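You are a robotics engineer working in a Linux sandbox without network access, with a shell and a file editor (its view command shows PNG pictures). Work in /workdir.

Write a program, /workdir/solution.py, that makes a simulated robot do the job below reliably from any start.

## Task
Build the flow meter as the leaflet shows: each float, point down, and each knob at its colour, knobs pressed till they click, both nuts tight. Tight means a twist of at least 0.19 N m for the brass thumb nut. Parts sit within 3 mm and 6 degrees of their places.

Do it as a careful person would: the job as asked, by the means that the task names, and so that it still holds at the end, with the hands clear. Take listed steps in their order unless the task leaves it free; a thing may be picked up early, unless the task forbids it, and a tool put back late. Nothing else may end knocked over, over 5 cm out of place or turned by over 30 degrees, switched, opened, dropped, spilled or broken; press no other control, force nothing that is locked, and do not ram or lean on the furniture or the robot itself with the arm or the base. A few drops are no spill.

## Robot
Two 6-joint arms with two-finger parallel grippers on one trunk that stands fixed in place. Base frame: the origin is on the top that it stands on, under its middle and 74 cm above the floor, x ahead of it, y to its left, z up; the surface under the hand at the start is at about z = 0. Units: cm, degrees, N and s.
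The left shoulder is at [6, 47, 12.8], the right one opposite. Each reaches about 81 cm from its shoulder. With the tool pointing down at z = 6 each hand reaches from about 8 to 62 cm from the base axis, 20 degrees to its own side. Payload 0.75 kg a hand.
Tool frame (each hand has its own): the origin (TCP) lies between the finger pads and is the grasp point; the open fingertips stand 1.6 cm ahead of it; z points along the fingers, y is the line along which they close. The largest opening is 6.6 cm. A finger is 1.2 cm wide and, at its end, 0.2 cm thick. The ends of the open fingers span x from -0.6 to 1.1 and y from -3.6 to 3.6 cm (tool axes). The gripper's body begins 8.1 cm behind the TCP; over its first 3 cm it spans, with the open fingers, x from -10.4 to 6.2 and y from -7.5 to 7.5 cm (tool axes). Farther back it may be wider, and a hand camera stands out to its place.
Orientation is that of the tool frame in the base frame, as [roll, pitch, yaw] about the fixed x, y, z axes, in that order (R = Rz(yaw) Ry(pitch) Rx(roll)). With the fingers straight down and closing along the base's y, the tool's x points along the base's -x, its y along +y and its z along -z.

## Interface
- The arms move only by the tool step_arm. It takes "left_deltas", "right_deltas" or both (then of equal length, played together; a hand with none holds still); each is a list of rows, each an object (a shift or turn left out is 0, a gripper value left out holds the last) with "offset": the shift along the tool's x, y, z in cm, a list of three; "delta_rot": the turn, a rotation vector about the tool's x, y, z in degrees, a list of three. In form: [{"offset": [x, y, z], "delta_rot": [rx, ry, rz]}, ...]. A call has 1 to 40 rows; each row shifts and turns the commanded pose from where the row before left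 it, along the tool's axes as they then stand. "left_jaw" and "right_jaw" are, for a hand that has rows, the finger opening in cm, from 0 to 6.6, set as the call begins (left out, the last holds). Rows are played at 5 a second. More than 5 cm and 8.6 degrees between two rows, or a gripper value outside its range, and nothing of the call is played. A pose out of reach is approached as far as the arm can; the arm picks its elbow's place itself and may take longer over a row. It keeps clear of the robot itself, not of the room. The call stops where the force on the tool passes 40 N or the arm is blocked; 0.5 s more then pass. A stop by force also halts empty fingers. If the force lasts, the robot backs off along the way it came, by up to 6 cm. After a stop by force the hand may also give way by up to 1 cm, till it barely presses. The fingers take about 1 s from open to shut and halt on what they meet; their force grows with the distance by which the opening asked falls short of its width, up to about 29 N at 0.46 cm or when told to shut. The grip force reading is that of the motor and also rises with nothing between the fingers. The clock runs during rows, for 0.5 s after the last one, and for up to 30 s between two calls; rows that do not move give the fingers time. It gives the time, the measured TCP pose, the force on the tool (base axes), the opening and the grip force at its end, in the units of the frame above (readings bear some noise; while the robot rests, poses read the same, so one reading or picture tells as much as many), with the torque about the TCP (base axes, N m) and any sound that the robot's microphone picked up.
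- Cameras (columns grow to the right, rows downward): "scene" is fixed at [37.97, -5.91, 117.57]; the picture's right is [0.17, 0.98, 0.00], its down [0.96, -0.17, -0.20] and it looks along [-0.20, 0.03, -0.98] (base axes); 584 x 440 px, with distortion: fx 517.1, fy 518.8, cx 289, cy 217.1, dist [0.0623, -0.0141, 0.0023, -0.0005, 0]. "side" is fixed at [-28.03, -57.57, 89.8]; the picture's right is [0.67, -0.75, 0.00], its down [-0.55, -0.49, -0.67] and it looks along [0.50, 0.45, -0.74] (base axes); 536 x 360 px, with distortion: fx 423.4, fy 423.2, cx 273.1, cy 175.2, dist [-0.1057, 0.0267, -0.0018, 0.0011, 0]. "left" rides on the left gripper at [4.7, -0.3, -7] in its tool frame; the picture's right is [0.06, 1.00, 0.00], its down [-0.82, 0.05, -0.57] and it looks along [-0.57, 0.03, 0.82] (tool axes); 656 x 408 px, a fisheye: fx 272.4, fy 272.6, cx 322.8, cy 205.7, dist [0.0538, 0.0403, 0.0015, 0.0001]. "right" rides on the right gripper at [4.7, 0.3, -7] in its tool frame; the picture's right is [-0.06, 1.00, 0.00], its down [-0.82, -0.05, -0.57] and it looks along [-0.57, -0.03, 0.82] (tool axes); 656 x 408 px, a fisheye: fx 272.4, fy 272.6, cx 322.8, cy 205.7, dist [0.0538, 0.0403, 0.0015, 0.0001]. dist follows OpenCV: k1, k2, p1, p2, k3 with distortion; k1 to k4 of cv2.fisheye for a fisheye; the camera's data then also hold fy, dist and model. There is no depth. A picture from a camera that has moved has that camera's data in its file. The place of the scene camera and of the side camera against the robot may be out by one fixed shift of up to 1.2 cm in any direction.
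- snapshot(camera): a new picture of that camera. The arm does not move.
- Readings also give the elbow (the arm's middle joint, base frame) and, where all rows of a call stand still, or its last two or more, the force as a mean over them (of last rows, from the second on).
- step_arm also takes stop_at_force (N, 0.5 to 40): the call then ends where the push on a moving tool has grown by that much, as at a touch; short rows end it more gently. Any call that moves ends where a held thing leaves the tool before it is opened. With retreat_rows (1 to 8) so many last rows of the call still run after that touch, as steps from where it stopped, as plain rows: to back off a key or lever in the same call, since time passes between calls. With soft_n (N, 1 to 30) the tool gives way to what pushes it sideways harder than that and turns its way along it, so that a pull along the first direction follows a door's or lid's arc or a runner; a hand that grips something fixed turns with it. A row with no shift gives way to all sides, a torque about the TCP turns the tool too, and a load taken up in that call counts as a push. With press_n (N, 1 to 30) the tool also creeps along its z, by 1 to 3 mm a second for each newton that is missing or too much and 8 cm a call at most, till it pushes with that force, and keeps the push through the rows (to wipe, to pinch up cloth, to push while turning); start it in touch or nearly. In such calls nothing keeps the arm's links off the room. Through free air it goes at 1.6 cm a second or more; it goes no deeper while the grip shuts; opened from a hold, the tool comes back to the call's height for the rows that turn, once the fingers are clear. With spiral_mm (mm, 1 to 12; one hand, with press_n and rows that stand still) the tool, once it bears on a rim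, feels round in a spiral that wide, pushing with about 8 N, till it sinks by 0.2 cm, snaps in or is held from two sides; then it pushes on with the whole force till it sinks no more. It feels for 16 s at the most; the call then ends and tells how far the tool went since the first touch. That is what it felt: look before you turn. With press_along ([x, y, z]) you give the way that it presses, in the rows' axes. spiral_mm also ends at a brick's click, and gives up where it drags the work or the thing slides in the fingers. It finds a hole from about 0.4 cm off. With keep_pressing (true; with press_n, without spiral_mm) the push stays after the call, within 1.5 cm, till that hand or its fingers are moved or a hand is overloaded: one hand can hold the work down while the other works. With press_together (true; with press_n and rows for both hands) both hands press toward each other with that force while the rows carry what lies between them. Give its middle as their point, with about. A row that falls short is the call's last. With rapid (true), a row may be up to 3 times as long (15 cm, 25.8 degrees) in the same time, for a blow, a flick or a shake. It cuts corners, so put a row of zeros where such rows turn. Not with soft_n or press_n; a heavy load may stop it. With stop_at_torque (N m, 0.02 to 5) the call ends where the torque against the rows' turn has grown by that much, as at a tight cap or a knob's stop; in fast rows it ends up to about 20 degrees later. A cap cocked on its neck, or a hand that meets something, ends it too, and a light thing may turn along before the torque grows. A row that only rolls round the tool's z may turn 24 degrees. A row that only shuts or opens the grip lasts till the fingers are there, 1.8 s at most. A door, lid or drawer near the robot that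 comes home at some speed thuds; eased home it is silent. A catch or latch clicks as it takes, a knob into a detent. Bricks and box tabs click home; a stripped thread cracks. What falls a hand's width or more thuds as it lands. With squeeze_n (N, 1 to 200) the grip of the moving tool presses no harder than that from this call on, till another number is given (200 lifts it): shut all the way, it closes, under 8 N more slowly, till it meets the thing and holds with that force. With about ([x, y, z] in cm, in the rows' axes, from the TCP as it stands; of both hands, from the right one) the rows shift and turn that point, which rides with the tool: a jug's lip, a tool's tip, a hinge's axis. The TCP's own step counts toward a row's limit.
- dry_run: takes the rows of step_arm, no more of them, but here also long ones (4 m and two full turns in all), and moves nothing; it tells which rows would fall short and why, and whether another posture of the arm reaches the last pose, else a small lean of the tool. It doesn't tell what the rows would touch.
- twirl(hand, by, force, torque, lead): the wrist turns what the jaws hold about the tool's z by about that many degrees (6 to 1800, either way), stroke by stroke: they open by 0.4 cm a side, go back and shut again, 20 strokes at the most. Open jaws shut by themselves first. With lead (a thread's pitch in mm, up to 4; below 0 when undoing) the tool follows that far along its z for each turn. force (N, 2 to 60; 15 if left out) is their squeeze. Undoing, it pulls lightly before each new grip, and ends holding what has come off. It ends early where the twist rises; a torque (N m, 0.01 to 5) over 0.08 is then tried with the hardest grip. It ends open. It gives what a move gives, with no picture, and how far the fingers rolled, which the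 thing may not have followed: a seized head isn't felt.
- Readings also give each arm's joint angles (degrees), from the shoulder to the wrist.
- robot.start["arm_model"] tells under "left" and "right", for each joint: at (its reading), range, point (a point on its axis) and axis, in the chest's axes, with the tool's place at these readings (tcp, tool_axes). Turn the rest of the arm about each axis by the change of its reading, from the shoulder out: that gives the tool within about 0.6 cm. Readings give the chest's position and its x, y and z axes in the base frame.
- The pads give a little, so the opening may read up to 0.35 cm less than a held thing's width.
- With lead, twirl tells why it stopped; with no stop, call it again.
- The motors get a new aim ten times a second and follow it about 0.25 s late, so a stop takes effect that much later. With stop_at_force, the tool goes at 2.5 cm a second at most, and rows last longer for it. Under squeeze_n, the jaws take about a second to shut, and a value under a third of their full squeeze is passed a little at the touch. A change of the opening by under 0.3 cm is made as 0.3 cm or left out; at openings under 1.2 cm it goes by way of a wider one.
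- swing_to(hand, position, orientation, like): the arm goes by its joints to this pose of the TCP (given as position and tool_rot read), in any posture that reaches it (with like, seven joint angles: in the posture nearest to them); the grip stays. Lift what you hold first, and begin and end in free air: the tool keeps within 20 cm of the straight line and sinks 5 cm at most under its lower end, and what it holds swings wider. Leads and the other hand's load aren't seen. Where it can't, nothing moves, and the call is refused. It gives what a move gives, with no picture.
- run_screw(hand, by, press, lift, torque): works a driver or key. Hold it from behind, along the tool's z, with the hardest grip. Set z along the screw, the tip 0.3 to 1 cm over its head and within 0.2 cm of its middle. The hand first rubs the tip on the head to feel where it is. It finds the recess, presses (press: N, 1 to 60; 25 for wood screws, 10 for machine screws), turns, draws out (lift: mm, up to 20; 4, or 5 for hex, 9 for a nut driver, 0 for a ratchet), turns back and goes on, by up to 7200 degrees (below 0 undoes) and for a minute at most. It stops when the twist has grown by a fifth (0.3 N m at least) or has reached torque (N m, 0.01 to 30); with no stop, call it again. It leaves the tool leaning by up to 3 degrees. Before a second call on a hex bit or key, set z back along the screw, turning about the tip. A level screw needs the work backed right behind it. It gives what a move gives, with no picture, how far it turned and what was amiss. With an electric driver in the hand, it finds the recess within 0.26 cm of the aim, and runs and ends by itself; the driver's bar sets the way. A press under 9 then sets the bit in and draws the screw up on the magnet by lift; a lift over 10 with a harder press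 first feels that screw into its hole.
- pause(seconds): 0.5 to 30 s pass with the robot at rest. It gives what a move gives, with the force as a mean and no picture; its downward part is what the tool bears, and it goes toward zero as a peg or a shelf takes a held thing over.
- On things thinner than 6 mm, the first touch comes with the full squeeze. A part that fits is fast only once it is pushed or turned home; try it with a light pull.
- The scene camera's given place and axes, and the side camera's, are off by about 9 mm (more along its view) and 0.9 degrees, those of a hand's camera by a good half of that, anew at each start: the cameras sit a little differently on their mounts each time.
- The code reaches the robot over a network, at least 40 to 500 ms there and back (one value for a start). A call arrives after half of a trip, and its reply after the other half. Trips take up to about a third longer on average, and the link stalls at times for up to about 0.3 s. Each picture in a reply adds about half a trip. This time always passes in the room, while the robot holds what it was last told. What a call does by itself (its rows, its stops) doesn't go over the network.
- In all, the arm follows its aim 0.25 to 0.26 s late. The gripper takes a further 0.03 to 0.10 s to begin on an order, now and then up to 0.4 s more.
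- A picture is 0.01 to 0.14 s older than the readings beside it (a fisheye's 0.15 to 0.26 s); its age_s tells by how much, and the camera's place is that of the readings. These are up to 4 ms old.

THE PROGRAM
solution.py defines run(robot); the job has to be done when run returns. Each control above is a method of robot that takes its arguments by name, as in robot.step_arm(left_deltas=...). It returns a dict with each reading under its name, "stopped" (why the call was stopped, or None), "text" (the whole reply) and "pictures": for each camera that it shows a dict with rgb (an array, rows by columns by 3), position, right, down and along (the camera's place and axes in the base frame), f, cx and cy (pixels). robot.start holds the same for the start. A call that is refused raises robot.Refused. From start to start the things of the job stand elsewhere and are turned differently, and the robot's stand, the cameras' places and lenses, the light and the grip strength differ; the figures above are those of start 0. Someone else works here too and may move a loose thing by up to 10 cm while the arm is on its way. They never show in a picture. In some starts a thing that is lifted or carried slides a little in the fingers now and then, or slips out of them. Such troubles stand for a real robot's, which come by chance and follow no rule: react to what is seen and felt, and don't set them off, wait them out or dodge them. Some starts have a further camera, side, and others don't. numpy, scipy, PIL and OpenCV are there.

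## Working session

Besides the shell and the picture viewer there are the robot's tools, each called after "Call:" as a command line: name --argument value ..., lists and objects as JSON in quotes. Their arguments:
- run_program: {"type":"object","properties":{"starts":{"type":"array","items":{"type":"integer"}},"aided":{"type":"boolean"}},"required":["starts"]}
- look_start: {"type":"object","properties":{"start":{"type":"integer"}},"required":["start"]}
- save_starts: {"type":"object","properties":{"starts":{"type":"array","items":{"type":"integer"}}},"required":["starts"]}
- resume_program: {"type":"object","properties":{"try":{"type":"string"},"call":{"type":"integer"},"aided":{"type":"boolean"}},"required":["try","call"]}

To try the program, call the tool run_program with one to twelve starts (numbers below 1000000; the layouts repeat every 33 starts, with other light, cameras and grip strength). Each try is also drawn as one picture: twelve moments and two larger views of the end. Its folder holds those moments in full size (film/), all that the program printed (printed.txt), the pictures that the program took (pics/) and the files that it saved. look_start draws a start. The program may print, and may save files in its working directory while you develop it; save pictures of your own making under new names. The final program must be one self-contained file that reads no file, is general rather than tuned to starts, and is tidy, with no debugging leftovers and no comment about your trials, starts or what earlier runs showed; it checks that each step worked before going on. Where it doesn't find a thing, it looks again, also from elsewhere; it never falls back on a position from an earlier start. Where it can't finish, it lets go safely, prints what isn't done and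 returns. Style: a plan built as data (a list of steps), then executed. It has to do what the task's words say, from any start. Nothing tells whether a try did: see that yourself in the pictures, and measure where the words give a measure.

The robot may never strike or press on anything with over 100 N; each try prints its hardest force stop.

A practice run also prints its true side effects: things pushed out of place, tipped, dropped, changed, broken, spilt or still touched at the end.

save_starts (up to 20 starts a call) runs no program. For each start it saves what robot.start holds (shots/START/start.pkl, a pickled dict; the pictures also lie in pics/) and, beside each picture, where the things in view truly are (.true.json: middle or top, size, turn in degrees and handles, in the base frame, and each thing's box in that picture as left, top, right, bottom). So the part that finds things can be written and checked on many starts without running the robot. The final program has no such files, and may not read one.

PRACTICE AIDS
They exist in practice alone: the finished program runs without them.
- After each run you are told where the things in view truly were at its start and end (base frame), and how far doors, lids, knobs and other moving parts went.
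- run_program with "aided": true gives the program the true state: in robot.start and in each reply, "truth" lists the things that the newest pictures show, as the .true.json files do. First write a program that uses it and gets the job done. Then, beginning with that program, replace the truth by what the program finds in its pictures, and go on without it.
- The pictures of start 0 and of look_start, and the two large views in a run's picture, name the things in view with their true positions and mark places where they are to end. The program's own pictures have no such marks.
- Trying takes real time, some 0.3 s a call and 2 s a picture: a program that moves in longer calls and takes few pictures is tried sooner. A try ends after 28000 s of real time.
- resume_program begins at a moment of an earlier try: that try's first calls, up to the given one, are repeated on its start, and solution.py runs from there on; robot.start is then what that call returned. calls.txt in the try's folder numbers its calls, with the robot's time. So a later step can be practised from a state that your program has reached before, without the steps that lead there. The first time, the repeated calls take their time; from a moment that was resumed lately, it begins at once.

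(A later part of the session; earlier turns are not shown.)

```bash
cd /workdir && cat src/45_fit.py src/50_search.py src/52_finder.py src/55_calibration.py
```

```text
# ---------------------------------------------------------------- fitting edges to pictures

@dataclass
class Fit:
    pose: np.ndarray
    information: np.ndarray
    support: float
    count: float

    @property
    def score(self):
        """The share of the edges that were found, less where they are few."""
        return self.support * self.count / (self.count + 10)


UNSEEN = Fit(pose(), np.zeros((6, 6)), 0.0, 0.0)


def play_of(shift, turns, frame=pose()):
    """How far a thing may be off along and about the axes of a frame that rides on it, as a 6 x 6 matrix."""
    R = frame[:3, :3]
    carried = np.block([[R, np.radians(np.cross(frame[:3, 3], R.T).T)], [0 * R, R]])
    return carried * np.maximum(np.concatenate([np.broadcast_to(shift, 3), np.broadcast_to(turns, 3)]), 0.005)


def visible_edges(shape, where, view, hiders=None):
    to_camera = inverse(view.camera) @ where
    edges = shape.outline(inverse(to_camera)[:3, 3])
    points = apply(to_camera, edges[:, :3])
    keep = view.within(view.pixels(points)) & (points[:, 2] > 0)
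    edges, points = edges[keep], points[keep]
    if view.arm and shape is not FINGERS:
        edges = edges[~view.behind_fingers(points, 0.03)]
    if hiders is not None:
        edges = edges[~hidden(hiders, apply(where, edges[:, :3]), view.camera[:3, 3], 0.05)]
    return edges


def edge_pixels(edges, to_camera, view):
    """The samples' pixels, and the outward normals of their edges in the picture."""
    uv, ahead, out = (view.pixels(apply(to_camera, edges[:, :3] + 0.01 * step))
                      for step in (0, edges[:, 3:6], edges[:, 6:9]))
    normal = unit(ahead - uv)[:, ::-1] * [-1, 1]
    return uv, normal * np.sign((normal * (out - uv)).sum(1))[:, None]


def contrast(inside_less_outside, paint):
    any_kind = ~paint.any(-1)
    return np.where(any_kind, 0.6 * norm(inside_less_outside, axis=-1), (inside_less_outside * paint).sum(-1))


def find_edges(view, uv, normal, paint, reach):
    """How far along each normal an edge lies, and a weight for its strength."""
    steps = np.arange(-reach - 2, reach + 2.01, 0.25)
    image = view.rgb.astype(np.float32)
    colours = sum(sample(image, (uv + k * normal[:, ::-1] * [-1, 1])[:, None] + steps[:, None] * normal[:, None],
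                         cv2.INTER_CUBIC) for k in (-1, 0, 1)) / 3
    slope = contrast(-4 * ndimage.gaussian_filter1d(colours, 2.6, axis=1, order=1, mode="nearest"), paint[:, None])
    before, here, after, steps = slope[:, :-2], slope[:, 1:-1], slope[:, 2:], steps[1:-1]
    peak = (here > before) & (here >= after) & (here > 0) & (np.abs(steps) <= reach)
    best = np.where(peak, np.sqrt(np.abs(here)) * np.exp(-0.5 * (steps / reach)**2), -1).argmax(1)
    a, b, c, found = (values[np.arange(len(uv)), best] for values in (before, here, after, peak))
    offset = steps[best] + np.where(found, 0.125 * (a - c) / np.minimum(a - 2 * b + c, -1e-9), 0)
    grain = np.sqrt(np.where(paint.any(1), (paint @ view.grain * paint).sum(1), 0.36 * view.grain.trace()))
    return offset, found * np.clip((b - 2 * grain - 0.7) / (3 * grain + 2), 0, 1)


def refine(shape, start, sights, guess, spread, reaches):
    """Moves a pose till its edges lie on those of the pictures.

    Blur makes all edges seem a little farther in or out, which is a seventh unknown.
    """
    where, prior = start, np.diag([0, 0, 0, 0, 0, 0, 60.0])
    prior[:6, :6] = np.linalg.inv(spread @ spread.T)
    for reach in reaches:
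        slopes, offsets, strengths = [], [], []
        for view, camera, edges in sights:
            to_camera = inverse(camera) @ where
            uv, normal = edge_pixels(edges, to_camera, view)
            offset, strength = find_edges(view, uv, normal, edges[:, 9:], reach)
            moved = view.pixels(apply(to_camera, edges[:, None, :3] + 1e-3 * np.eye(3))) - uv[:, None]
            slope = 1e3 * (moved * normal[:, None]).sum(-1)
            slopes.append(np.column_stack([slope, np.radians(np.cross(edges[:, :3], slope)), np.ones(len(uv))]))
            offsets.append(offset)
            strengths.append(strength * view.within(uv))
        J, offset, strength = np.vstack(slopes), np.concatenate(offsets), np.concatenate(strengths)
        astray, step = np.append(twist_of(inverse(guess) @ where), 0), np.zeros(7)
        for width in (0.8, 0.6, 0.45, 0.4, 0.4):
            weight = strength / (1 + ((offset - J @ step) / (width * reach))**2)**2
            information = J.T @ (J * weight[:, None])
            step = np.linalg.solve(information + prior, J.T @ (weight * offset) - prior @ astray)
        where = where @ twist(step[:6])
    agreement = strength / (1 + ((offset - J @ step) / 1.2)**2)**2
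    shared = np.outer(information[6, :6], information[6, :6]) / (information[6, 6] + prior[6, 6])
    return Fit(where, information[:6, :6] - shared, agreement.mean(), agreement.sum())


def likely_poses(sights, guess, spread, tries):
    """Poses round the guess, best first, with the share of their edges that have contrast in the pictures."""
    steps = np.random.default_rng(0).normal(0, 1, (tries, 6))
    steps[0] = 0
    poses = guess @ twist(steps @ spread.T)
    scores = np.zeros(tries)
    for view, camera, edges in sights:
        edges = edges[::len(edges) // 90 + 1]
        normal = edge_pixels(edges, inverse(camera) @ guess, view)[1]
        uv = view.pixels(apply(inverse(camera) @ poses, edges[:, :3]))
        inside, outside = (sample(view.blurred, uv + side * normal).astype(np.float32) for side in (-1.8, 1.8))
        step = np.maximum(contrast(inside - outside, edges[:, 9:]), 0)
        scores += (np.tanh(step / 30) * view.within(uv)).mean(1) / len(sights)
    order = np.argsort(-scores)
    return poses[order], scores[order]


def sights_of(shape, where, views, hiders):
    sights = [(view, view.camera, visible_edges(shape, where, view, hiders)) for view in views]
    return [sight for sight in sights if len(sight[2]) > 3]


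def fit(shape, guess, views, spread, hiders=None, tries=0):
    """The pose of a thing, known beforehand within a spread (see play_of)."""
    sights = sights_of(shape, guess, views, hiders)
    if not sights:
        return UNSEEN
    starts = [guess, *likely_poses(sights, guess, spread, tries)[0][:3]] if tries else [guess]
    best = max((refine(shape, start, sights, guess, spread, (5, 3, 2)) for start in starts), key=lambda f: f.count)
    sights = sights_of(shape, best.pose, views, hiders)
    return refine(shape, best.pose, sights, guess, spread, (2.5, 1.6, 1.6)) if sights else UNSEEN


# ---------------------------------------------------------------- searching the table

CELL = 0.3
CELL_X, CELL_Y = np.arange(-8, 62, CELL), np.arange(-64, 64, CELL)
HUES = {"red": (0.9, -0.12), "yellow": (0.18, -1.05), "blue": (-0.47, 0.51)}


def table_cells(z, stride=1):
    return np.stack(np.meshgrid(CELL_X[::stride], CELL_Y[::stride], [z], indexing="ij"), -1)[:, :, 0]


def sight_mask(view):
    """The pixels that show the room rather than the arm's own fingers."""
    height, width = view.rgb.shape[:2]
    mask = np.uint8(view.within(np.stack(np.meshgrid(np.arange(width), np.arange(height)), -1)))
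    if view.arm:
        levels = np.arange(FINGERTIP + 0.15, -7.5, -0.35)
        low, high, inner, outer = finger_section(levels)
        for side in (1, -1):
            corners = [np.stack([x, side * (view.opening / 2 + y), levels], -1)
                       for x in (low - 0.1, high + 0.1) for y in (inner - 0.1, outer + 0.1)]
            uv = view.pixels(apply(inverse(view.arm.mount), np.stack(corners, 1)))
            for a, b in zip(uv, uv[1:]):
                cv2.fillConvexPoly(mask, cv2.convexHull(np.vstack([a, b]).astype(np.int32)), 0)
    return mask


def covered(view, things):
    """The pixels that these things may fill."""
    mask = np.zeros(view.rgb.shape[:2], np.uint8)
    steps = np.stack(grid((-1, 0, 1), (-1, -0.5, 0, 0.5, 1), (-1, 1)), -1)
    for thing in things:
        for solid in np.array(thing.shape.solids):
            points = apply(inverse(view.camera) @ thing.pose, solid[:3] + steps * (solid[3:6] + 0.2))
            points = points[unit(points)[:, 2] > -0.1]
            if len(points) > 2:
                cv2.fillConvexPoly(mask, cv2.convexHull(view.pixels(points).astype(np.int32)), 1)
    return mask > 0


def tints(view, mask):
    """Maps from 0 to 255 of how red, yellow, blue, light, dark and bare the pixels are, judged against the mat."""
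    logs = np.log(cv2.GaussianBlur(view.rgb.astype(np.float32), (0, 0), 0.6) + 4)
    colours = np.dstack([logs[..., 0] - logs[..., 1], logs[..., 2] - logs[..., 1], logs[..., 1]])
    uv = view.project(table_cells(0, 4))
    mat = sample(colours, uv)[(sample(mask, uv, cv2.INTER_NEAREST) > 0) & view.within(uv)]
    mat = mat[mat[:, 2] > np.percentile(mat[:, 2], 15)]
    green = -mat[:, 0] - mat[:, 1]
    a, b, light = np.moveaxis(colours - np.median(mat[green > np.percentile(green, 55)], 0), -1, 0)
    maps = {}
    for colour, (u, v) in HUES.items():
        along, across = (a - 0.17) * u + (b - 0.12) * v, np.abs((a - 0.17) * v - (b - 0.12) * u)
        maps[colour] = np.clip((along - across) / (u * u + v * v) / 0.35, 0, 1) * (light > -1.7)
    greyish = np.clip((a + 0.5 * b) / 0.1 - 0.5, 0, 1)
    maps["light"] = greyish * np.clip(2.2 - np.hypot(a - 0.19, b - 0.06) / 0.09, 0, 1) * np.clip(light / 0.25 + 1.8, 0, 1)
    maps["dark"] = np.clip((-light - 0.3) / 0.2, 0, 1) * np.clip(3 - np.hypot(a - 0.17, b - 0.12) / 0.08, 0, 1)
    maps["bare"] = np.clip(2 - np.hypot(a, 0.6 * b) / 0.06, 0, 1)
    return {name: np.uint8(255 * values) for name, values in maps.items()}


class Map:
    """The tints of several pictures, laid over each other on level planes."""

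    def __init__(self, views):
        self.views = views
        self.masks = [sight_mask(view) for view in views]
        self.tints = [tints(view, mask) for view, mask in zip(views, self.masks)]

    def leave_out(self, things):
        for view, mask in zip(self.views, self.masks):
            mask[covered(view, things)] = 0

    def layers(self, z, *names):
        totals, weights = 0.0, 0.01
        for view, maps, mask in zip(self.views, self.tints, self.masks):
            points = apply(inverse(view.camera), table_cells(z)).astype(np.float32)
            uv = view.pixels(points)
            weight = sample(mask, uv, cv2.INTER_NEAREST) * (view.camera[2, 3] / norm(points, axis=-1))**4
            totals, weights = totals + weight * np.array([sample(maps[name], uv) for name in names]), weights + weight
        return (totals / weights / 255).astype(np.float32)

    def meter(self):
        """Finds the meter by its six coloured rings."""
        r = CELL * np.hypot(*np.mgrid[-8:9, -8:9])
        band, around = np.exp(-((r - 1.3) / 0.25)**2), (r > 1.9) & (r < 2.3)
        kernel = band / band.sum() - around / around.sum()
        marks = [(np.sqrt(np.clip(cv2.filter2D(layer, -1, kernel), 0, 0.5)), x, y, 1 / 4.2)
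                 for x, z in ((0, DECK), (KNOB_X, KNOB_DECK))
                 for layer, y in zip(self.layers(z, *COLOUR_Y), COLOUR_Y.values())]
        return best_places(marks, np.arange(-180, 180, 3))[0]

    def leaflet(self):
        """Finds the leaflet, which faces the robot, by where the mat ends at its foot."""
        bare = cv2.GaussianBlur(self.layers(0, "bare")[0], (0, 0), 1.0)
        marks = [(bare, x, y, -0.1 * x) for y in np.linspace(-20, 20, 17) for x in (-0.6, 0.6)]
        marks += [(bare, x, side * y, weight) for side in (1, -1) for x, y, weight in ((1, 22.5, 0.15), (1, 20, -0.15))]
        return best_places(marks, np.arange(-40, 41, 1.0))[0]

    def slab(self, shape, tint):
        """The likeliest poses of a rack or the bar, going by its flat top."""
        x, y, _, half_x, half_y = shape.solids[0][:5]
        top = cv2.GaussianBlur(self.layers(shape.height, tint)[0], (0, 0), 1.5)
        rim = rectangle(-half_x, half_x, -half_y, half_y, 0, ANY, spacing=2.8)
        marks = [(top, *(edge[:2] + out * edge[6:8]), weight / len(rim))
                 for edge in rim for out, weight in ((-0.7, 1.0), (0.9, -0.7))]
        return [middle @ flat(0, 0, 0, yaw) @ pose((-x, -y, 0))
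                for middle in best_places(marks, np.arange(-90, 90, 3), 3) for yaw in (0, 180)]

    def tint_inside(self, shape, where, views, hiders):
        """How much of a part's tint the pictures have just within its outline, from 0 to 1."""
        values = [0.0]
        for view, camera, edges in sights_of(shape, where, views, hiders):
            uv, normal = edge_pixels(edges, inverse(camera) @ where, view)
            values += list(sample(self.tints[self.views.index(view)][shape.tint], uv - 2 * normal) / 255)
        return np.mean(values)

    def blobs(self, tint, count):
        """The places of the strongest small patches of a tint."""
        layer = self.layers(1.3, tint)[0]
        patch = cv2.GaussianBlur(layer, (0, 0), 1.6) - 0.8 * cv2.GaussianBlur(layer, (0, 0), 7)
        return [np.array([CELL_X[i], CELL_Y[j], 0]) for i, j in peaks(patch, 1.2, count) if patch[i, j] > 0.1]


def peaks(scores, apart, count):
    """The cells of the highest scores that are each the highest within a distance."""
    i, j = np.nonzero(scores == ndimage.maximum_filter(scores, 2 * int(apart / CELL) + 1))
    return [(i[k], j[k]) for k in np.argsort(-scores[i, j])[:count]]


def best_places(marks, yaws, count=1):
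    """The poses at which marks (a layer, x, y and a weight each) sum highest."""
    size, pad = (len(CELL_X), len(CELL_Y)), 90
    padded = {id(layer): np.pad(layer, pad, mode="edge") for layer, *_ in marks}
    scores, turns = np.full(size, -np.inf), np.zeros(size)
    for yaw in yaws:
        R = turn(Z, yaw)[:2, :2]
        total = np.zeros(size, np.float32)
        for layer, x, y, weight in marks:
            i, j = np.rint(R @ (x, y) / CELL).astype(int) + pad
            total += np.float32(weight) * padded[id(layer)][i:i + size[0], j:j + size[1]]
        turns[total > scores] = yaw
        scores = np.maximum(scores, total)
    return [flat(CELL_X[i], CELL_Y[j], 0, turns[i, j]) for i, j in peaks(scores, 3, count)]


# ---------------------------------------------------------------- finding the parts

def resting_play(shape, where, shift, turns):
    """How far a part that rests on something may be off: along the table, and about the vertical."""
    upright = where[2, 2] > 0.99
    rocking = 0.3 if upright else turns / 2
    yawing = 0 if shape.is_round and upright else turns
    return play_of((shift, shift, 0.06), (rocking, rocking, yawing), pose(shape.middle, where[:3, :3].T))


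def best_fit(shape, guesses, views, hiders, shift=0.45, turns=12):
    """The best fit of a resting part, begun from the most promising of these poses."""
    promise = []
    for guess in guesses:
        sights = sights_of(shape, guess, views, hiders)
        if sights:
            poses, scores = likely_poses(sights, guess, resting_play(shape, guess, shift, turns), 250)
            promise.append((scores[0], poses[0]))
    fits = [fit(shape, where, views, resting_play(shape, where, shift / 2, turns / 2), hiders)
            for _, where in sorted(promise, key=lambda pair: -pair[0])[:1 + len(guesses) // 8]]
    return max(fits, key=lambda found: found.score, default=UNSEEN)


def find_parts(survey, shapes, standing, seats):
    """Poses for as many of these shapes as the pictures show, apart from the things known to stand there."""
    hiders = solids_of(standing)
    sought = [shape.tint for shape in shapes]
    spots = {tint: survey.blobs(tint, 4 + sought.count(tint)) for tint in set(sought)}
    options = []

    def consider(shape, guesses, **leeway):
        views = nearest_views(survey.views, apply(guesses[0], shape.middle), 3)
        found = best_fit(shape, guesses, views, hiders, **leeway)
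        if found.support > 0.55 and survey.tint_inside(shape, found.pose, views, hiders) > 0.35:
            options.append((shape, found))

    def choose():
        chosen, wanted = [], list(shapes)
        for shape, found in sorted(options, key=lambda option: -option[1].score * (6 + option[1].pose[2, 2])):
            thing = Thing(shape, found.pose, "loose")
            if shape in wanted and all(norm(thing.middle - other.middle) > 1.2 for other, _ in chosen):
                chosen.append((thing, found))
                wanted.remove(shape)
        return chosen

    holes = [(shape, rack.pose @ hole) for rack in standing for shape, hole in HOLES.get(rack.shape, ())]
    for shape in dict.fromkeys(shapes):
        for where in (where for kind, where in [*holes, *seats] if kind is shape):
            consider(shape, [where], shift=0.1)
        for spot in spots[shape.tint]:
            consider(shape, [pose(spot + floor_at(spot, standing) * Z)])
    sure = [thing for thing, found in choose() if found.support > 0.68]
    for shape in dict.fromkeys(shapes):
        if sum(thing.shape is shape for thing in sure) < shapes.count(shape):
            for spot in spots[shape.tint]:
                if all(norm((thing.middle - spot)[:2]) > 1.2 for thing in sure):
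                    consider(shape, [flat(*spot[:2], floor_at(spot, standing), yaw) @ rest
                                     for rest in shape.lying for yaw in range(0, 360, 30)], shift=0.6)
    return choose()


def floor_at(spot, standing):
    """The height of the top on which a part at this spot would rest."""
    heights = np.arange(0.05, 4, 0.1)
    return 0.1 * np.sum(solids_of(standing).distance(spot * [1, 1, 0] + heights[:, None] * Z, 1.0) < 0)


# ---------------------------------------------------------------- calibration

# Of the joints' readings, the camera's mount and the shoulder's place.
LIKELY_ERRORS = np.array([[3.0] * 6, [0.7] * 6, [0.4, 0.4, 0.2, 0.2, 0.2, 0.01]])


@dataclass
class Sighting:
    """A landmark's pose in a camera's frame, with weights that tell how well each direction is known."""
    view: View
    landmark: Thing
    pose: np.ndarray
    weights: np.ndarray


def sighting(view, landmark, found):
    floor = np.diag(np.square([0.02, 0.02, 0.02, 0.08, 0.08, 0.08]))
    information = found.information @ np.linalg.inv(np.eye(6) + floor @ found.information)
    sizes, axes = np.linalg.eigh((information + information.T) / 2)
    return Sighting(view, landmark, inverse(view.camera) @ found.pose, (axes * np.sqrt(np.maximum(sizes, 0))).T)


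def mount_from_fingers(arm, views):
    """The camera's pose on the gripper, as the open fingers in its pictures show it, or None."""
    still = [copy.copy(view) for view in views]
    for view in still:
        view.read_joints, view.known = views[0].read_joints, views[0].known
    along = unit(arm.mount[:3, 3])
    found = max((fit(FINGERS, still[0].tool @ pose(far * along), still, play_of(0.5, 0.5), tries=4000)
                 for far in (-2, -1, 0, 1, 2)), key=lambda f: f.count)
    found = max(found, fit(FINGERS, found.pose, still, play_of(0.3, 0.5), tries=4000), key=lambda f: f.count)
    return inverse(found.pose) @ still[0].camera if found.support > 0.55 else None


def calibrate(arms, sightings):
    """Finds the arms' errors, the cameras' mounts and the landmarks' poses that agree with the sightings."""
    landmarks = list(dict.fromkeys(s.landmark for s in sightings))
    groups = [[s for s in sightings if s.view.arm is arm] for arm in arms]

    def adopt(values):
        hands, places = values[:18 * len(arms)].reshape(-1, 3, 6), values[18 * len(arms):].reshape(-1, 4)
        for arm, (offsets, mount, foot) in zip(arms, hands):
            arm.offsets, arm.mount = offsets, arm.given_mount @ twist(mount)
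            arm.misplaced = pose(arm.shoulder) @ twist(foot) @ pose(-arm.shoulder)
        for thing, place in zip(landmarks, places):
            thing.pose = flat(*place)
        return hands, places

    def misfit(values):
        hands, places = adopt(values)
        terms = [places[:, 2] / 0.06, (hands / LIKELY_ERRORS).ravel()]
        for arm, group in zip(arms, groups):
            if arm.seen_mount is not None:
                terms.append(twist_of(arm.mount @ inverse(arm.seen_mount)) / [0.08, 0.025, 0.08, 0.4, 0.4, 0.4])
            if group:
                cameras = arm.tool_at(np.array([s.view.read_joints for s in group]) + arm.offsets) @ arm.mount
                seen = cameras @ np.array([s.pose for s in group])
                astray = twist_of(inverse(seen) @ np.array([s.landmark.pose for s in group]))
                terms.append((np.array([s.weights for s in group]) @ astray[..., None]).ravel())
        return np.concatenate(terms)

    start = [[*arm.offsets, *twist_of(inverse(arm.given_mount) @ arm.mount),
              *twist_of(pose(-arm.shoulder) @ arm.misplaced @ pose(arm.shoulder))] for arm in arms]
    start += [[*thing.pose[:3, 3], yaw_of(thing.pose)] for thing in landmarks]
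    values = np.concatenate(start)
    for width in (300, 100, 30, 10, 5, 3, 3, 3):
        here = misfit(values)
        slopes = np.array([misfit(values + 1e-4 * step) - here for step in np.eye(len(values))]).T / 1e-4
        weights = 1 / np.hypot(1, here / width)
        values -= np.linalg.lstsq(slopes * weights[:, None], here * weights, rcond=None)[0]
    return np.mean(np.minimum(np.abs(misfit(values)), 5))
```

```bash
cd /workdir && cat src/60_bench.py src/65_survey.py src/70_grips.py
```

```text
# ---------------------------------------------------------------- the bench

def furniture(arms):
    """The table, the camera's pole and the arms' eight-sided feet."""
    table = Shape("table", [block(-60, 120, -120, 120, -20, 0)])
    pole = Shape("pole", [post(0, 0, 5.8, 0, 7), post(0, 0, 3.8, 0, 20), post(0, 0, 2.6, 0, 90)])
    plate = Shape("foot plate", [block(-10.2, 10.2, -4.2, 4.2, 0, 1.5), block(-4.2, 4.2, -10.2, 10.2, 0, 1.5)])
    foot = Shape("foot", [post(0, 0, 7, 0, 8), post(0, 0, 6, 0, 17), block(-20, -6, -5.5, 5.5, 0, 8)])
    return [Thing(table, pose()), Thing(pole, pose())] + [
        Thing(shape, flat(*arm.shoulder[:2], 0, yaw)) for arm in arms for shape, yaw in ((plate, 0), (plate, 45), (foot, 0))]


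UNEXPLORED = [Thing(Shape("parts", [block(12, 60, -40, 40, 0, 16.5)]), pose()),
              Thing(Shape("leaflet", [block(0, 10, -40, 50, 0, 32)]), pose((37, 0, 0), turn(Y, 28)))]

# What may stand anywhere on the mat without having been seen there.
CLUTTER = Thing(Shape("clutter", [block(-10, 62, -64, 64, 0, 3)]), pose())


class Bench:
    """The two arms, and what is known of the things round them."""

    def __init__(self, robot):
        self.robot = robot
        self.arms = [Arm(robot, side) for side in ("left", "right")]
        self.fixed = furniture(self.arms)
        self.things = list(UNEXPLORED)
        self.meter = None
        self.chance = np.random.default_rng(0)

    def other(self, arm):
        return self.arms[1 - self.arms.index(arm)]

    def look(self, arm):
        arm.rest()
        self.other(arm).read(arm.reply)
        return View(self.robot.snapshot(camera=arm.side)["pictures"][arm.side], arm)

    def standing(self, *left_out):
        return [thing for thing in self.things if thing.state not in ("held", "missing") and thing not in left_out]

    def held(self, *arms):
        return [Thing(arm.load.part.shape, arm.pose @ arm.load.pose) for arm in arms if arm.load]

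    def space(self, arm, balls, left_out=(), idle=None, added=()):
        """The arm's room; idle gives the other arm's joint angles, if not those that it has now."""
        other = self.other(arm)
        middles, radii = arm_balls(other, other.joints if idle is None else idle, COARSE_HAND)
        bulk = Thing(Shape("arm", [post(x, y, r, z - r, z + r) for (x, y, z), r in zip(middles, radii)]), pose())
        return Space(arm, solids_of([*self.fixed, bulk, *self.held(other), *self.standing(*left_out), *added]), balls)

    def balls(self, arm):
        """Balls in the tool's frame that fill the hand and what it holds."""
        held = [filling(arm.load.part.shape, arm.load.pose)] if arm.load else []
        return np.vstack([hand_balls(arm.opening), *held])

    def travel(self, arm, goal, jaw=None):
        """Takes the arm, with what it holds, to these joint angles by a free way."""
        balls = self.balls(arm) if jaw is None else np.vstack([self.balls(arm), hand_balls(jaw)])
        arm.follow(self.space(arm, balls, added=[CLUTTER]).route(arm.joints, goal), jaw, eased=True)

    def park(self, arm):
        if np.abs(arm.joints - parked(arm)).max() > 4:
            self.travel(arm, parked(arm), WIDE_OPEN)


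def overhead(arm, inward, radius, height, lean=0):
    """Joint angles that hold the tool at a bearing and distance from the shoulder."""
    bearing = -inward * arm.outward
    place = arm.shoulder * [1, 1, 0] + radius * turn(Z, bearing) @ X + height * Z
    return arm.joints_for(pose(place, downward(bearing, lean)))


def parked(arm):
    return overhead(arm, -10, 24, 26)


# ---------------------------------------------------------------- the survey

# Bearing inward from the shoulder, distance from it, the tool's lean and the wrist's roll.
SURVEY = ((75, 27, 0, 150), (10, 27, 0, 150), (-12, 26, -15, 0), (-8, 36, 0, 0), (25, 35, 0, 0), (28, 26, -15, 0),
          (62, 26, -15, 0), (55, 39, 0, 0), (85, 36, 0, 0), (98, 26, -15, 0))


def sweep(bench, arm, unlike=0.0):
    """Pictures of the arm's side of the table, from the usual postures or from ones that much unlike them."""
    views = []
    for inward, radius, lean, roll in SURVEY + unlike * bench.chance.uniform(-1, 1, (len(SURVEY), 4)) * [8, 2, 5, 15]:
        bench.travel(arm, overhead(arm, inward, radius, 23, lean) + roll * arm.outward * ROLL, WIDE_OPEN)
        views.append(bench.look(arm))
    return views


def postures_facing(arm, place, leans, distances):
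    """Joint angles at which the hand's camera looks past the fingers at a place."""
    yaw, lean, far = grid(np.arange(-180, 180, 15.0), leans, distances)
    axes = downward(yaw, lean)
    ahead = arm.mount[:3, 3] + far[:, None] * [-0.21, 0, 0.98]
    options = arm.joints_for(pose(place - (axes @ ahead[..., None])[..., 0], axes))
    return options[arm.leeway(options) > 3]


def postures_round(bench, arm, place, count):
    """Free postures, as unlike each other as may be, for looking down at a place."""
    options = postures_facing(arm, place, np.arange(-20, 41, 10.0), [23.0, 27.0])
    options = options[np.abs(options[:, 3]) < 45]
    options = options[bench.space(arm, hand_balls(WIDE_OPEN)).clearance(options) > 2]
    if not len(options):
        return []
    scaled = options * [2, 1, 1, 1, 1, 0.4]
    chosen = [norm(scaled - np.median(scaled, 0), axis=1).argmin()]
    while len(chosen) < count:
        chosen.append(norm(scaled[:, None] - scaled[chosen], axis=-1).min(1).argmax())
    return sorted(options[chosen], key=lambda q: q[5])


def sight_meter(meter, views):
    """Sightings of the meter in those of the views that show it; the best sets its pose."""
    fits = [(fit(METER, Map([view]).meter(), [view], play_of((0.4, 0.4, 1.2), 2.5), tries=1000), view) for view in views]
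    fits = [(found, view) for found, view in fits if found.support > 0.65 and found.count > 80]
    if fits:
        best = max((found for found, _ in fits), key=lambda found: found.count).pose
        meter.pose = flat(*best[:2, 3], 0, yaw_of(best))
    return [sighting(view, meter, found) for found, view in fits]


def find_slab(survey, shape, tint):
    """A rack or the bar, or None."""
    fits = [fit(shape, guess, nearest_views(survey.views, guess[:3, 3], 1), play_of((0.6, 0.6, 0.3), (1, 1, 3)), tries=600)
            for guess in survey.slab(shape, tint)]
    best = max(fits, key=lambda found: found.score)
    return Thing(shape, flat(*best.pose[:2, 3], 0, yaw_of(best.pose))) if best.support > 0.55 else None


def contents(rack):
    return [Thing(shape, rack.pose @ where, "racked") for shape, where in RACKED[rack.shape]]


def explore(bench, attempt):
    """Looks at the whole table, calibrates the arms, and finds the things."""
    for arm in sorted(bench.arms, key=lambda arm: -abs(arm.pose[1, 3])):
        bench.park(arm)
    meter, views, sightings = Thing(METER, None), [], []
    for arm in bench.arms:
        swept = sweep(bench, arm, unlike=attempt > 0)
        arm.seen_mount = mount_from_fingers(arm, swept[2::2])
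        sightings += sight_meter(meter, swept[6:])
        if meter.pose is None:
            raise Trouble("the meter's base is not to be seen")
        views += swept
        for q in postures_round(bench, arm, apply(meter.pose, (-1.5, 0, DECK)), 6):
            bench.travel(arm, q)
            views.append(bench.look(arm))
            sightings += sight_meter(meter, views[-1:])
        bench.park(arm)
    calibrate(bench.arms, sightings)

    survey = Map(views)
    leaflet = Thing(LEAFLET, survey.leaflet())
    survey.leave_out([Thing(METER_BLOCKS, meter.pose), leaflet])
    racks = [find_slab(survey, shape, "light") for shape in RACKED]
    if None in racks:
        raise Trouble("a rack is not to be seen")
    for rack in racks:
        for view in nearest_views(views, rack.middle, 8):
            found = fit(rack.shape, rack.pose, [view], play_of(0.4, 1.5), solids_of([meter, *contents(rack)]), 400)
            if found.support > 0.65 and found.count > 25:
                sightings.append(sighting(view, rack, found))
    calibrate(bench.arms, sightings)

    bench.meter = meter
    missing = [Thing(shape, pose(), "missing") for shape in (BAR, *LOOSE)]
    bench.things = [meter, leaflet, *racks, *contents(racks[0]), *contents(racks[1]), *missing]
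    take_stock(bench, survey)


def look_again(bench, attempt, seats):
    """Looks at the whole table anew, for things that have been moved or have fallen."""
    views = []
    for arm in bench.arms:
        bench.park(bench.other(arm))
        views += sweep(bench, arm, unlike=attempt > 1)
    survey = Map(views)
    survey.leave_out([Thing(METER_BLOCKS, bench.meter.pose), *(thing for thing in bench.things if thing.shape is LEAFLET)])
    for rack in (thing for thing in bench.things if thing.shape in RACKED):
        found = find_slab(survey, rack.shape, "light")
        if found and norm(twist_of(inverse(rack.pose) @ found.pose) / [0.5, 0.5, 0.5, 3, 3, 3]) > 1:
            for part in bench.things:
                if part.state == "racked" and rack_of(bench, part) is rack:
                    part.pose = found.pose @ inverse(rack.pose) @ part.pose
            rack.pose = found.pose
    take_stock(bench, survey, seats)


def take_stock(bench, survey, seats=()):
    """Finds the parts that are not known to be in a rack or in the meter; seats pairs shapes with poses to try."""
    sought = [part for part in bench.things if part.state in ("loose", "missing")]
    for part in sought:
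        part.state = "missing"
    survey.leave_out([*bench.fixed[2:], *bench.standing(bench.meter)])
    for bar in (part for part in sought if part.shape is BAR):
        found = find_slab(survey, BAR, "dark")
        if found:
            bar.pose, bar.state = found.pose, "loose"
            survey.leave_out([bar])
    for found, _ in find_parts(survey, [part.shape for part in sought if part.shape is not BAR], bench.standing(), seats):
        part = next(part for part in sought if part.shape is found.shape and part.state == "missing")
        part.pose, part.state = found.pose, "loose"
    for part in sought:
        log(f"stock {part.shape.name} {part.state} {part.middle} tilt {tilt_of(part.pose):.0f}", part, part.pose)


# ---------------------------------------------------------------- choosing grips

PAD = np.array([0.1, 0, 1.0])  # the point of the tool that takes a part's hold
LIFT = 5.0
EASY = 5.5  # a move that costs less needs no alternative


@dataclass
class Place:
    """Where a part is let go, from how much higher it comes down, and how the hand steps aside as it opens."""
    pose: np.ndarray
    entry: float = 0.0
    aside: tuple = (0, 0, 0)


@dataclass
class Move:
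    """One arm's way to carry a part: its pose in the tool's frame, on the table and at the end."""
    part: Thing
    arm: Arm
    grip: np.ndarray
    opening: float
    start: np.ndarray
    place: Place
    cost: float
    is_final: bool = True


def grips_of(shape, cramped):
    """The poses that a part may have in the tool's frame, and what each gives up in safety."""
    leans = np.arange(-120, 121, 7.5) if shape.is_round else np.arange(-50, 51, 2.5)
    lean, across, out, hold = grid(leans, (0, -0.25, 0.3) if cramped else (0,), (0, 0.3) if cramped else (0,),
                                   range(1 if shape.is_round and not cramped else len(shape.holds)))
    held = pose(np.array(shape.holds)[hold], downward(0 if shape.is_round else 90, lean))
    return pose(PAD + across[:, None] * X + out[:, None] * Z) @ inverse(held), 4 * (np.abs(across) + out) + 2 * hold * shape.is_round


def alike(shape, where):
    """The poses, turned about its z, in which a part looks as it does in this one."""
    if not shape.is_round:
        return where @ pose(R=turn(Z, [0, 180]))
    if tilt_of(where) < 10:
        return where @ pose(R=turn(Z, np.arange(0, 360, 15)))
    return where @ pose(R=turn(Z, np.degrees(np.arctan2(where[2, 1], where[2, 0])) + np.array([0, 180])))


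def pick_opening(shape, cramped=False):
    return min(shape.width + (0.9 if cramped else 1.4), WIDE_OPEN)


def release_opening(shape):
    return max(shape.width + 0.7, 1.3)


def hold_costs(bench, arm, part, place, grips, opening, rise):
    """For each grip and each like pose, how awkward it is to come down on a part that stands at a place."""
    tools = pose(place.aside) @ alike(part.shape, place.pose) @ inverse(grips)[:, None]
    costs = np.full(tools.shape[:2], np.inf)
    usable = tools[..., 2, 2] < -0.45
    q = arm.joints_for(np.array([shifted(tools[usable], height * Z) for height in (0, 1.2, 2.5, (2.5 + rise) / 2, rise)]))
    leeway = arm.leeway(q).min(0)
    space = bench.space(arm, hand_balls(opening), [part], parked(bench.other(arm)), [Thing(part.shape, place.pose)])
    gaps = space.clearance(np.where(leeway[:, None] > 2, q, np.nan)).min(0)
    awkward = (((180 - tilt_of(tools[usable])) / 22)**2 + (q[0, :, 5] / 110)**2 + (q[0, :, 3] / 50)**2
               + np.maximum(8 - leeway, 0) / 3 + np.interp(gaps, (-0.3, 0, 0.1, 0.25, 0.5), (40, 9, 4, 1.2, 0)))
    costs[usable] = np.where(gaps > -0.3, awkward, np.inf)
    return costs


def put_costs(bench, arm, part, place, grips):
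    return hold_costs(bench, arm, part, place, grips, release_opening(part.shape), place.entry + 2.5)


def moves_between(bench, part, start, place):
    """The ways in which one arm can take a part from a pose to a place, the best first."""
    starts, ends, moves = alike(part.shape, start), alike(part.shape, place.pose), []
    for cramped, arm in itertools.product((False, True), bench.arms):
        if cramped and any(move.cost < EASY for move in moves):
            break
        (grips, risks), opening = grips_of(part.shape, cramped), pick_opening(part.shape, cramped)
        picks = hold_costs(bench, arm, part, Place(start), grips, opening, LIFT)
        grips, risks, picks = (values[np.isfinite(picks).any(1)] for values in (grips, risks, picks))
        if len(grips):
            puts = put_costs(bench, arm, part, place, grips)
            costs = 0.5 * picks + (puts.min(1) + risks + cramped)[:, None]
            moves += [Move(part, arm, grips[g], opening, starts[s], replace(place, pose=ends[puts[g].argmin()]), costs[g, s])
                      for g, s in np.argwhere(np.isfinite(costs))]
    return sorted(moves, key=lambda move: move.cost)[:20]


def stops_for(bench, part, lying):
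    """Free places on the mat, between the arms, where a part may be set down."""
    x, y, yaw = grid(np.arange(10, 45, 2.0), np.arange(-24, 25, 2.0), (0,) if part.shape.is_round else (0, 45, 90, 135))
    spots = pose(np.column_stack([x, y, 0 * x]), turn(Z, yaw))
    balls = filling(part.shape, part.shape.lying[0] if lying else pose())
    solids = solids_of([*bench.fixed[1:], *bench.standing(part)])
    gaps = (solids.distance(apply(spots, balls[:, :3]), 9.0) - balls[:, 3]).min(1)
    chosen = []
    for k in np.argsort(0.2 * np.abs(y) + 0.05 * x - np.minimum(gaps, 5)):
        if len(chosen) < 3 and gaps[k] > 1.2 and all(norm((spot - spots[k])[:3, 3]) > 7 for spot in chosen):
            chosen.append(spots[k])
    if not lying:
        return [Place(spot) for spot in chosen]
    toward = [[np.degrees(np.arctan2(*(arm.shoulder - spot[:3, 3])[1::-1])) for arm in bench.arms] for spot in chosen]
    return [Place(spot @ flat(0, 0, 0, yaw) @ part.shape.lying[0]) for spot, yaws in zip(chosen, toward) for yaw in yaws]


def relays(bench, part, place):
    """Moves to a stop on the mat, from which the other hand or another grip does better."""
    moves = []
    for lying in (False, True):
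        if lying and (moves or not part.shape.is_round or tilt_of(part.pose) < 10):
            break
        for stop in stops_for(bench, part, lying):
            onward = min([move.cost for move in moves_between(bench, part, stop.pose, place)] + [20 if lying else np.inf])
            if np.isfinite(onward):
                moves += [replace(move, cost=move.cost + onward + 2, is_final=False)
                          for move in moves_between(bench, part, part.pose, stop)[:7]]
    return moves


def choose_move(bench, parts, place, whim):
    """The best move for any of these parts; the greater the whim, the likelier another one."""
    moves = [move for part in parts for move in moves_between(bench, part, part.pose, place)]
    if all(move.cost > EASY for move in moves):
        moves += [move for part in parts if part.state == "loose" for move in relays(bench, part, place)]
    for move in sorted(moves, key=lambda move: move.cost + whim * bench.chance.random())[:30]:
        tool = move.start @ inverse(move.grip)
        bench.park(bench.other(move.arm))
        if move.arm.can_reach(move.arm.joints_for(np.array([shifted(tool, LIFT * Z), tool]))):
            return move
    raise Trouble(f"no hand can take the {parts[0].shape.name} to its place")
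```

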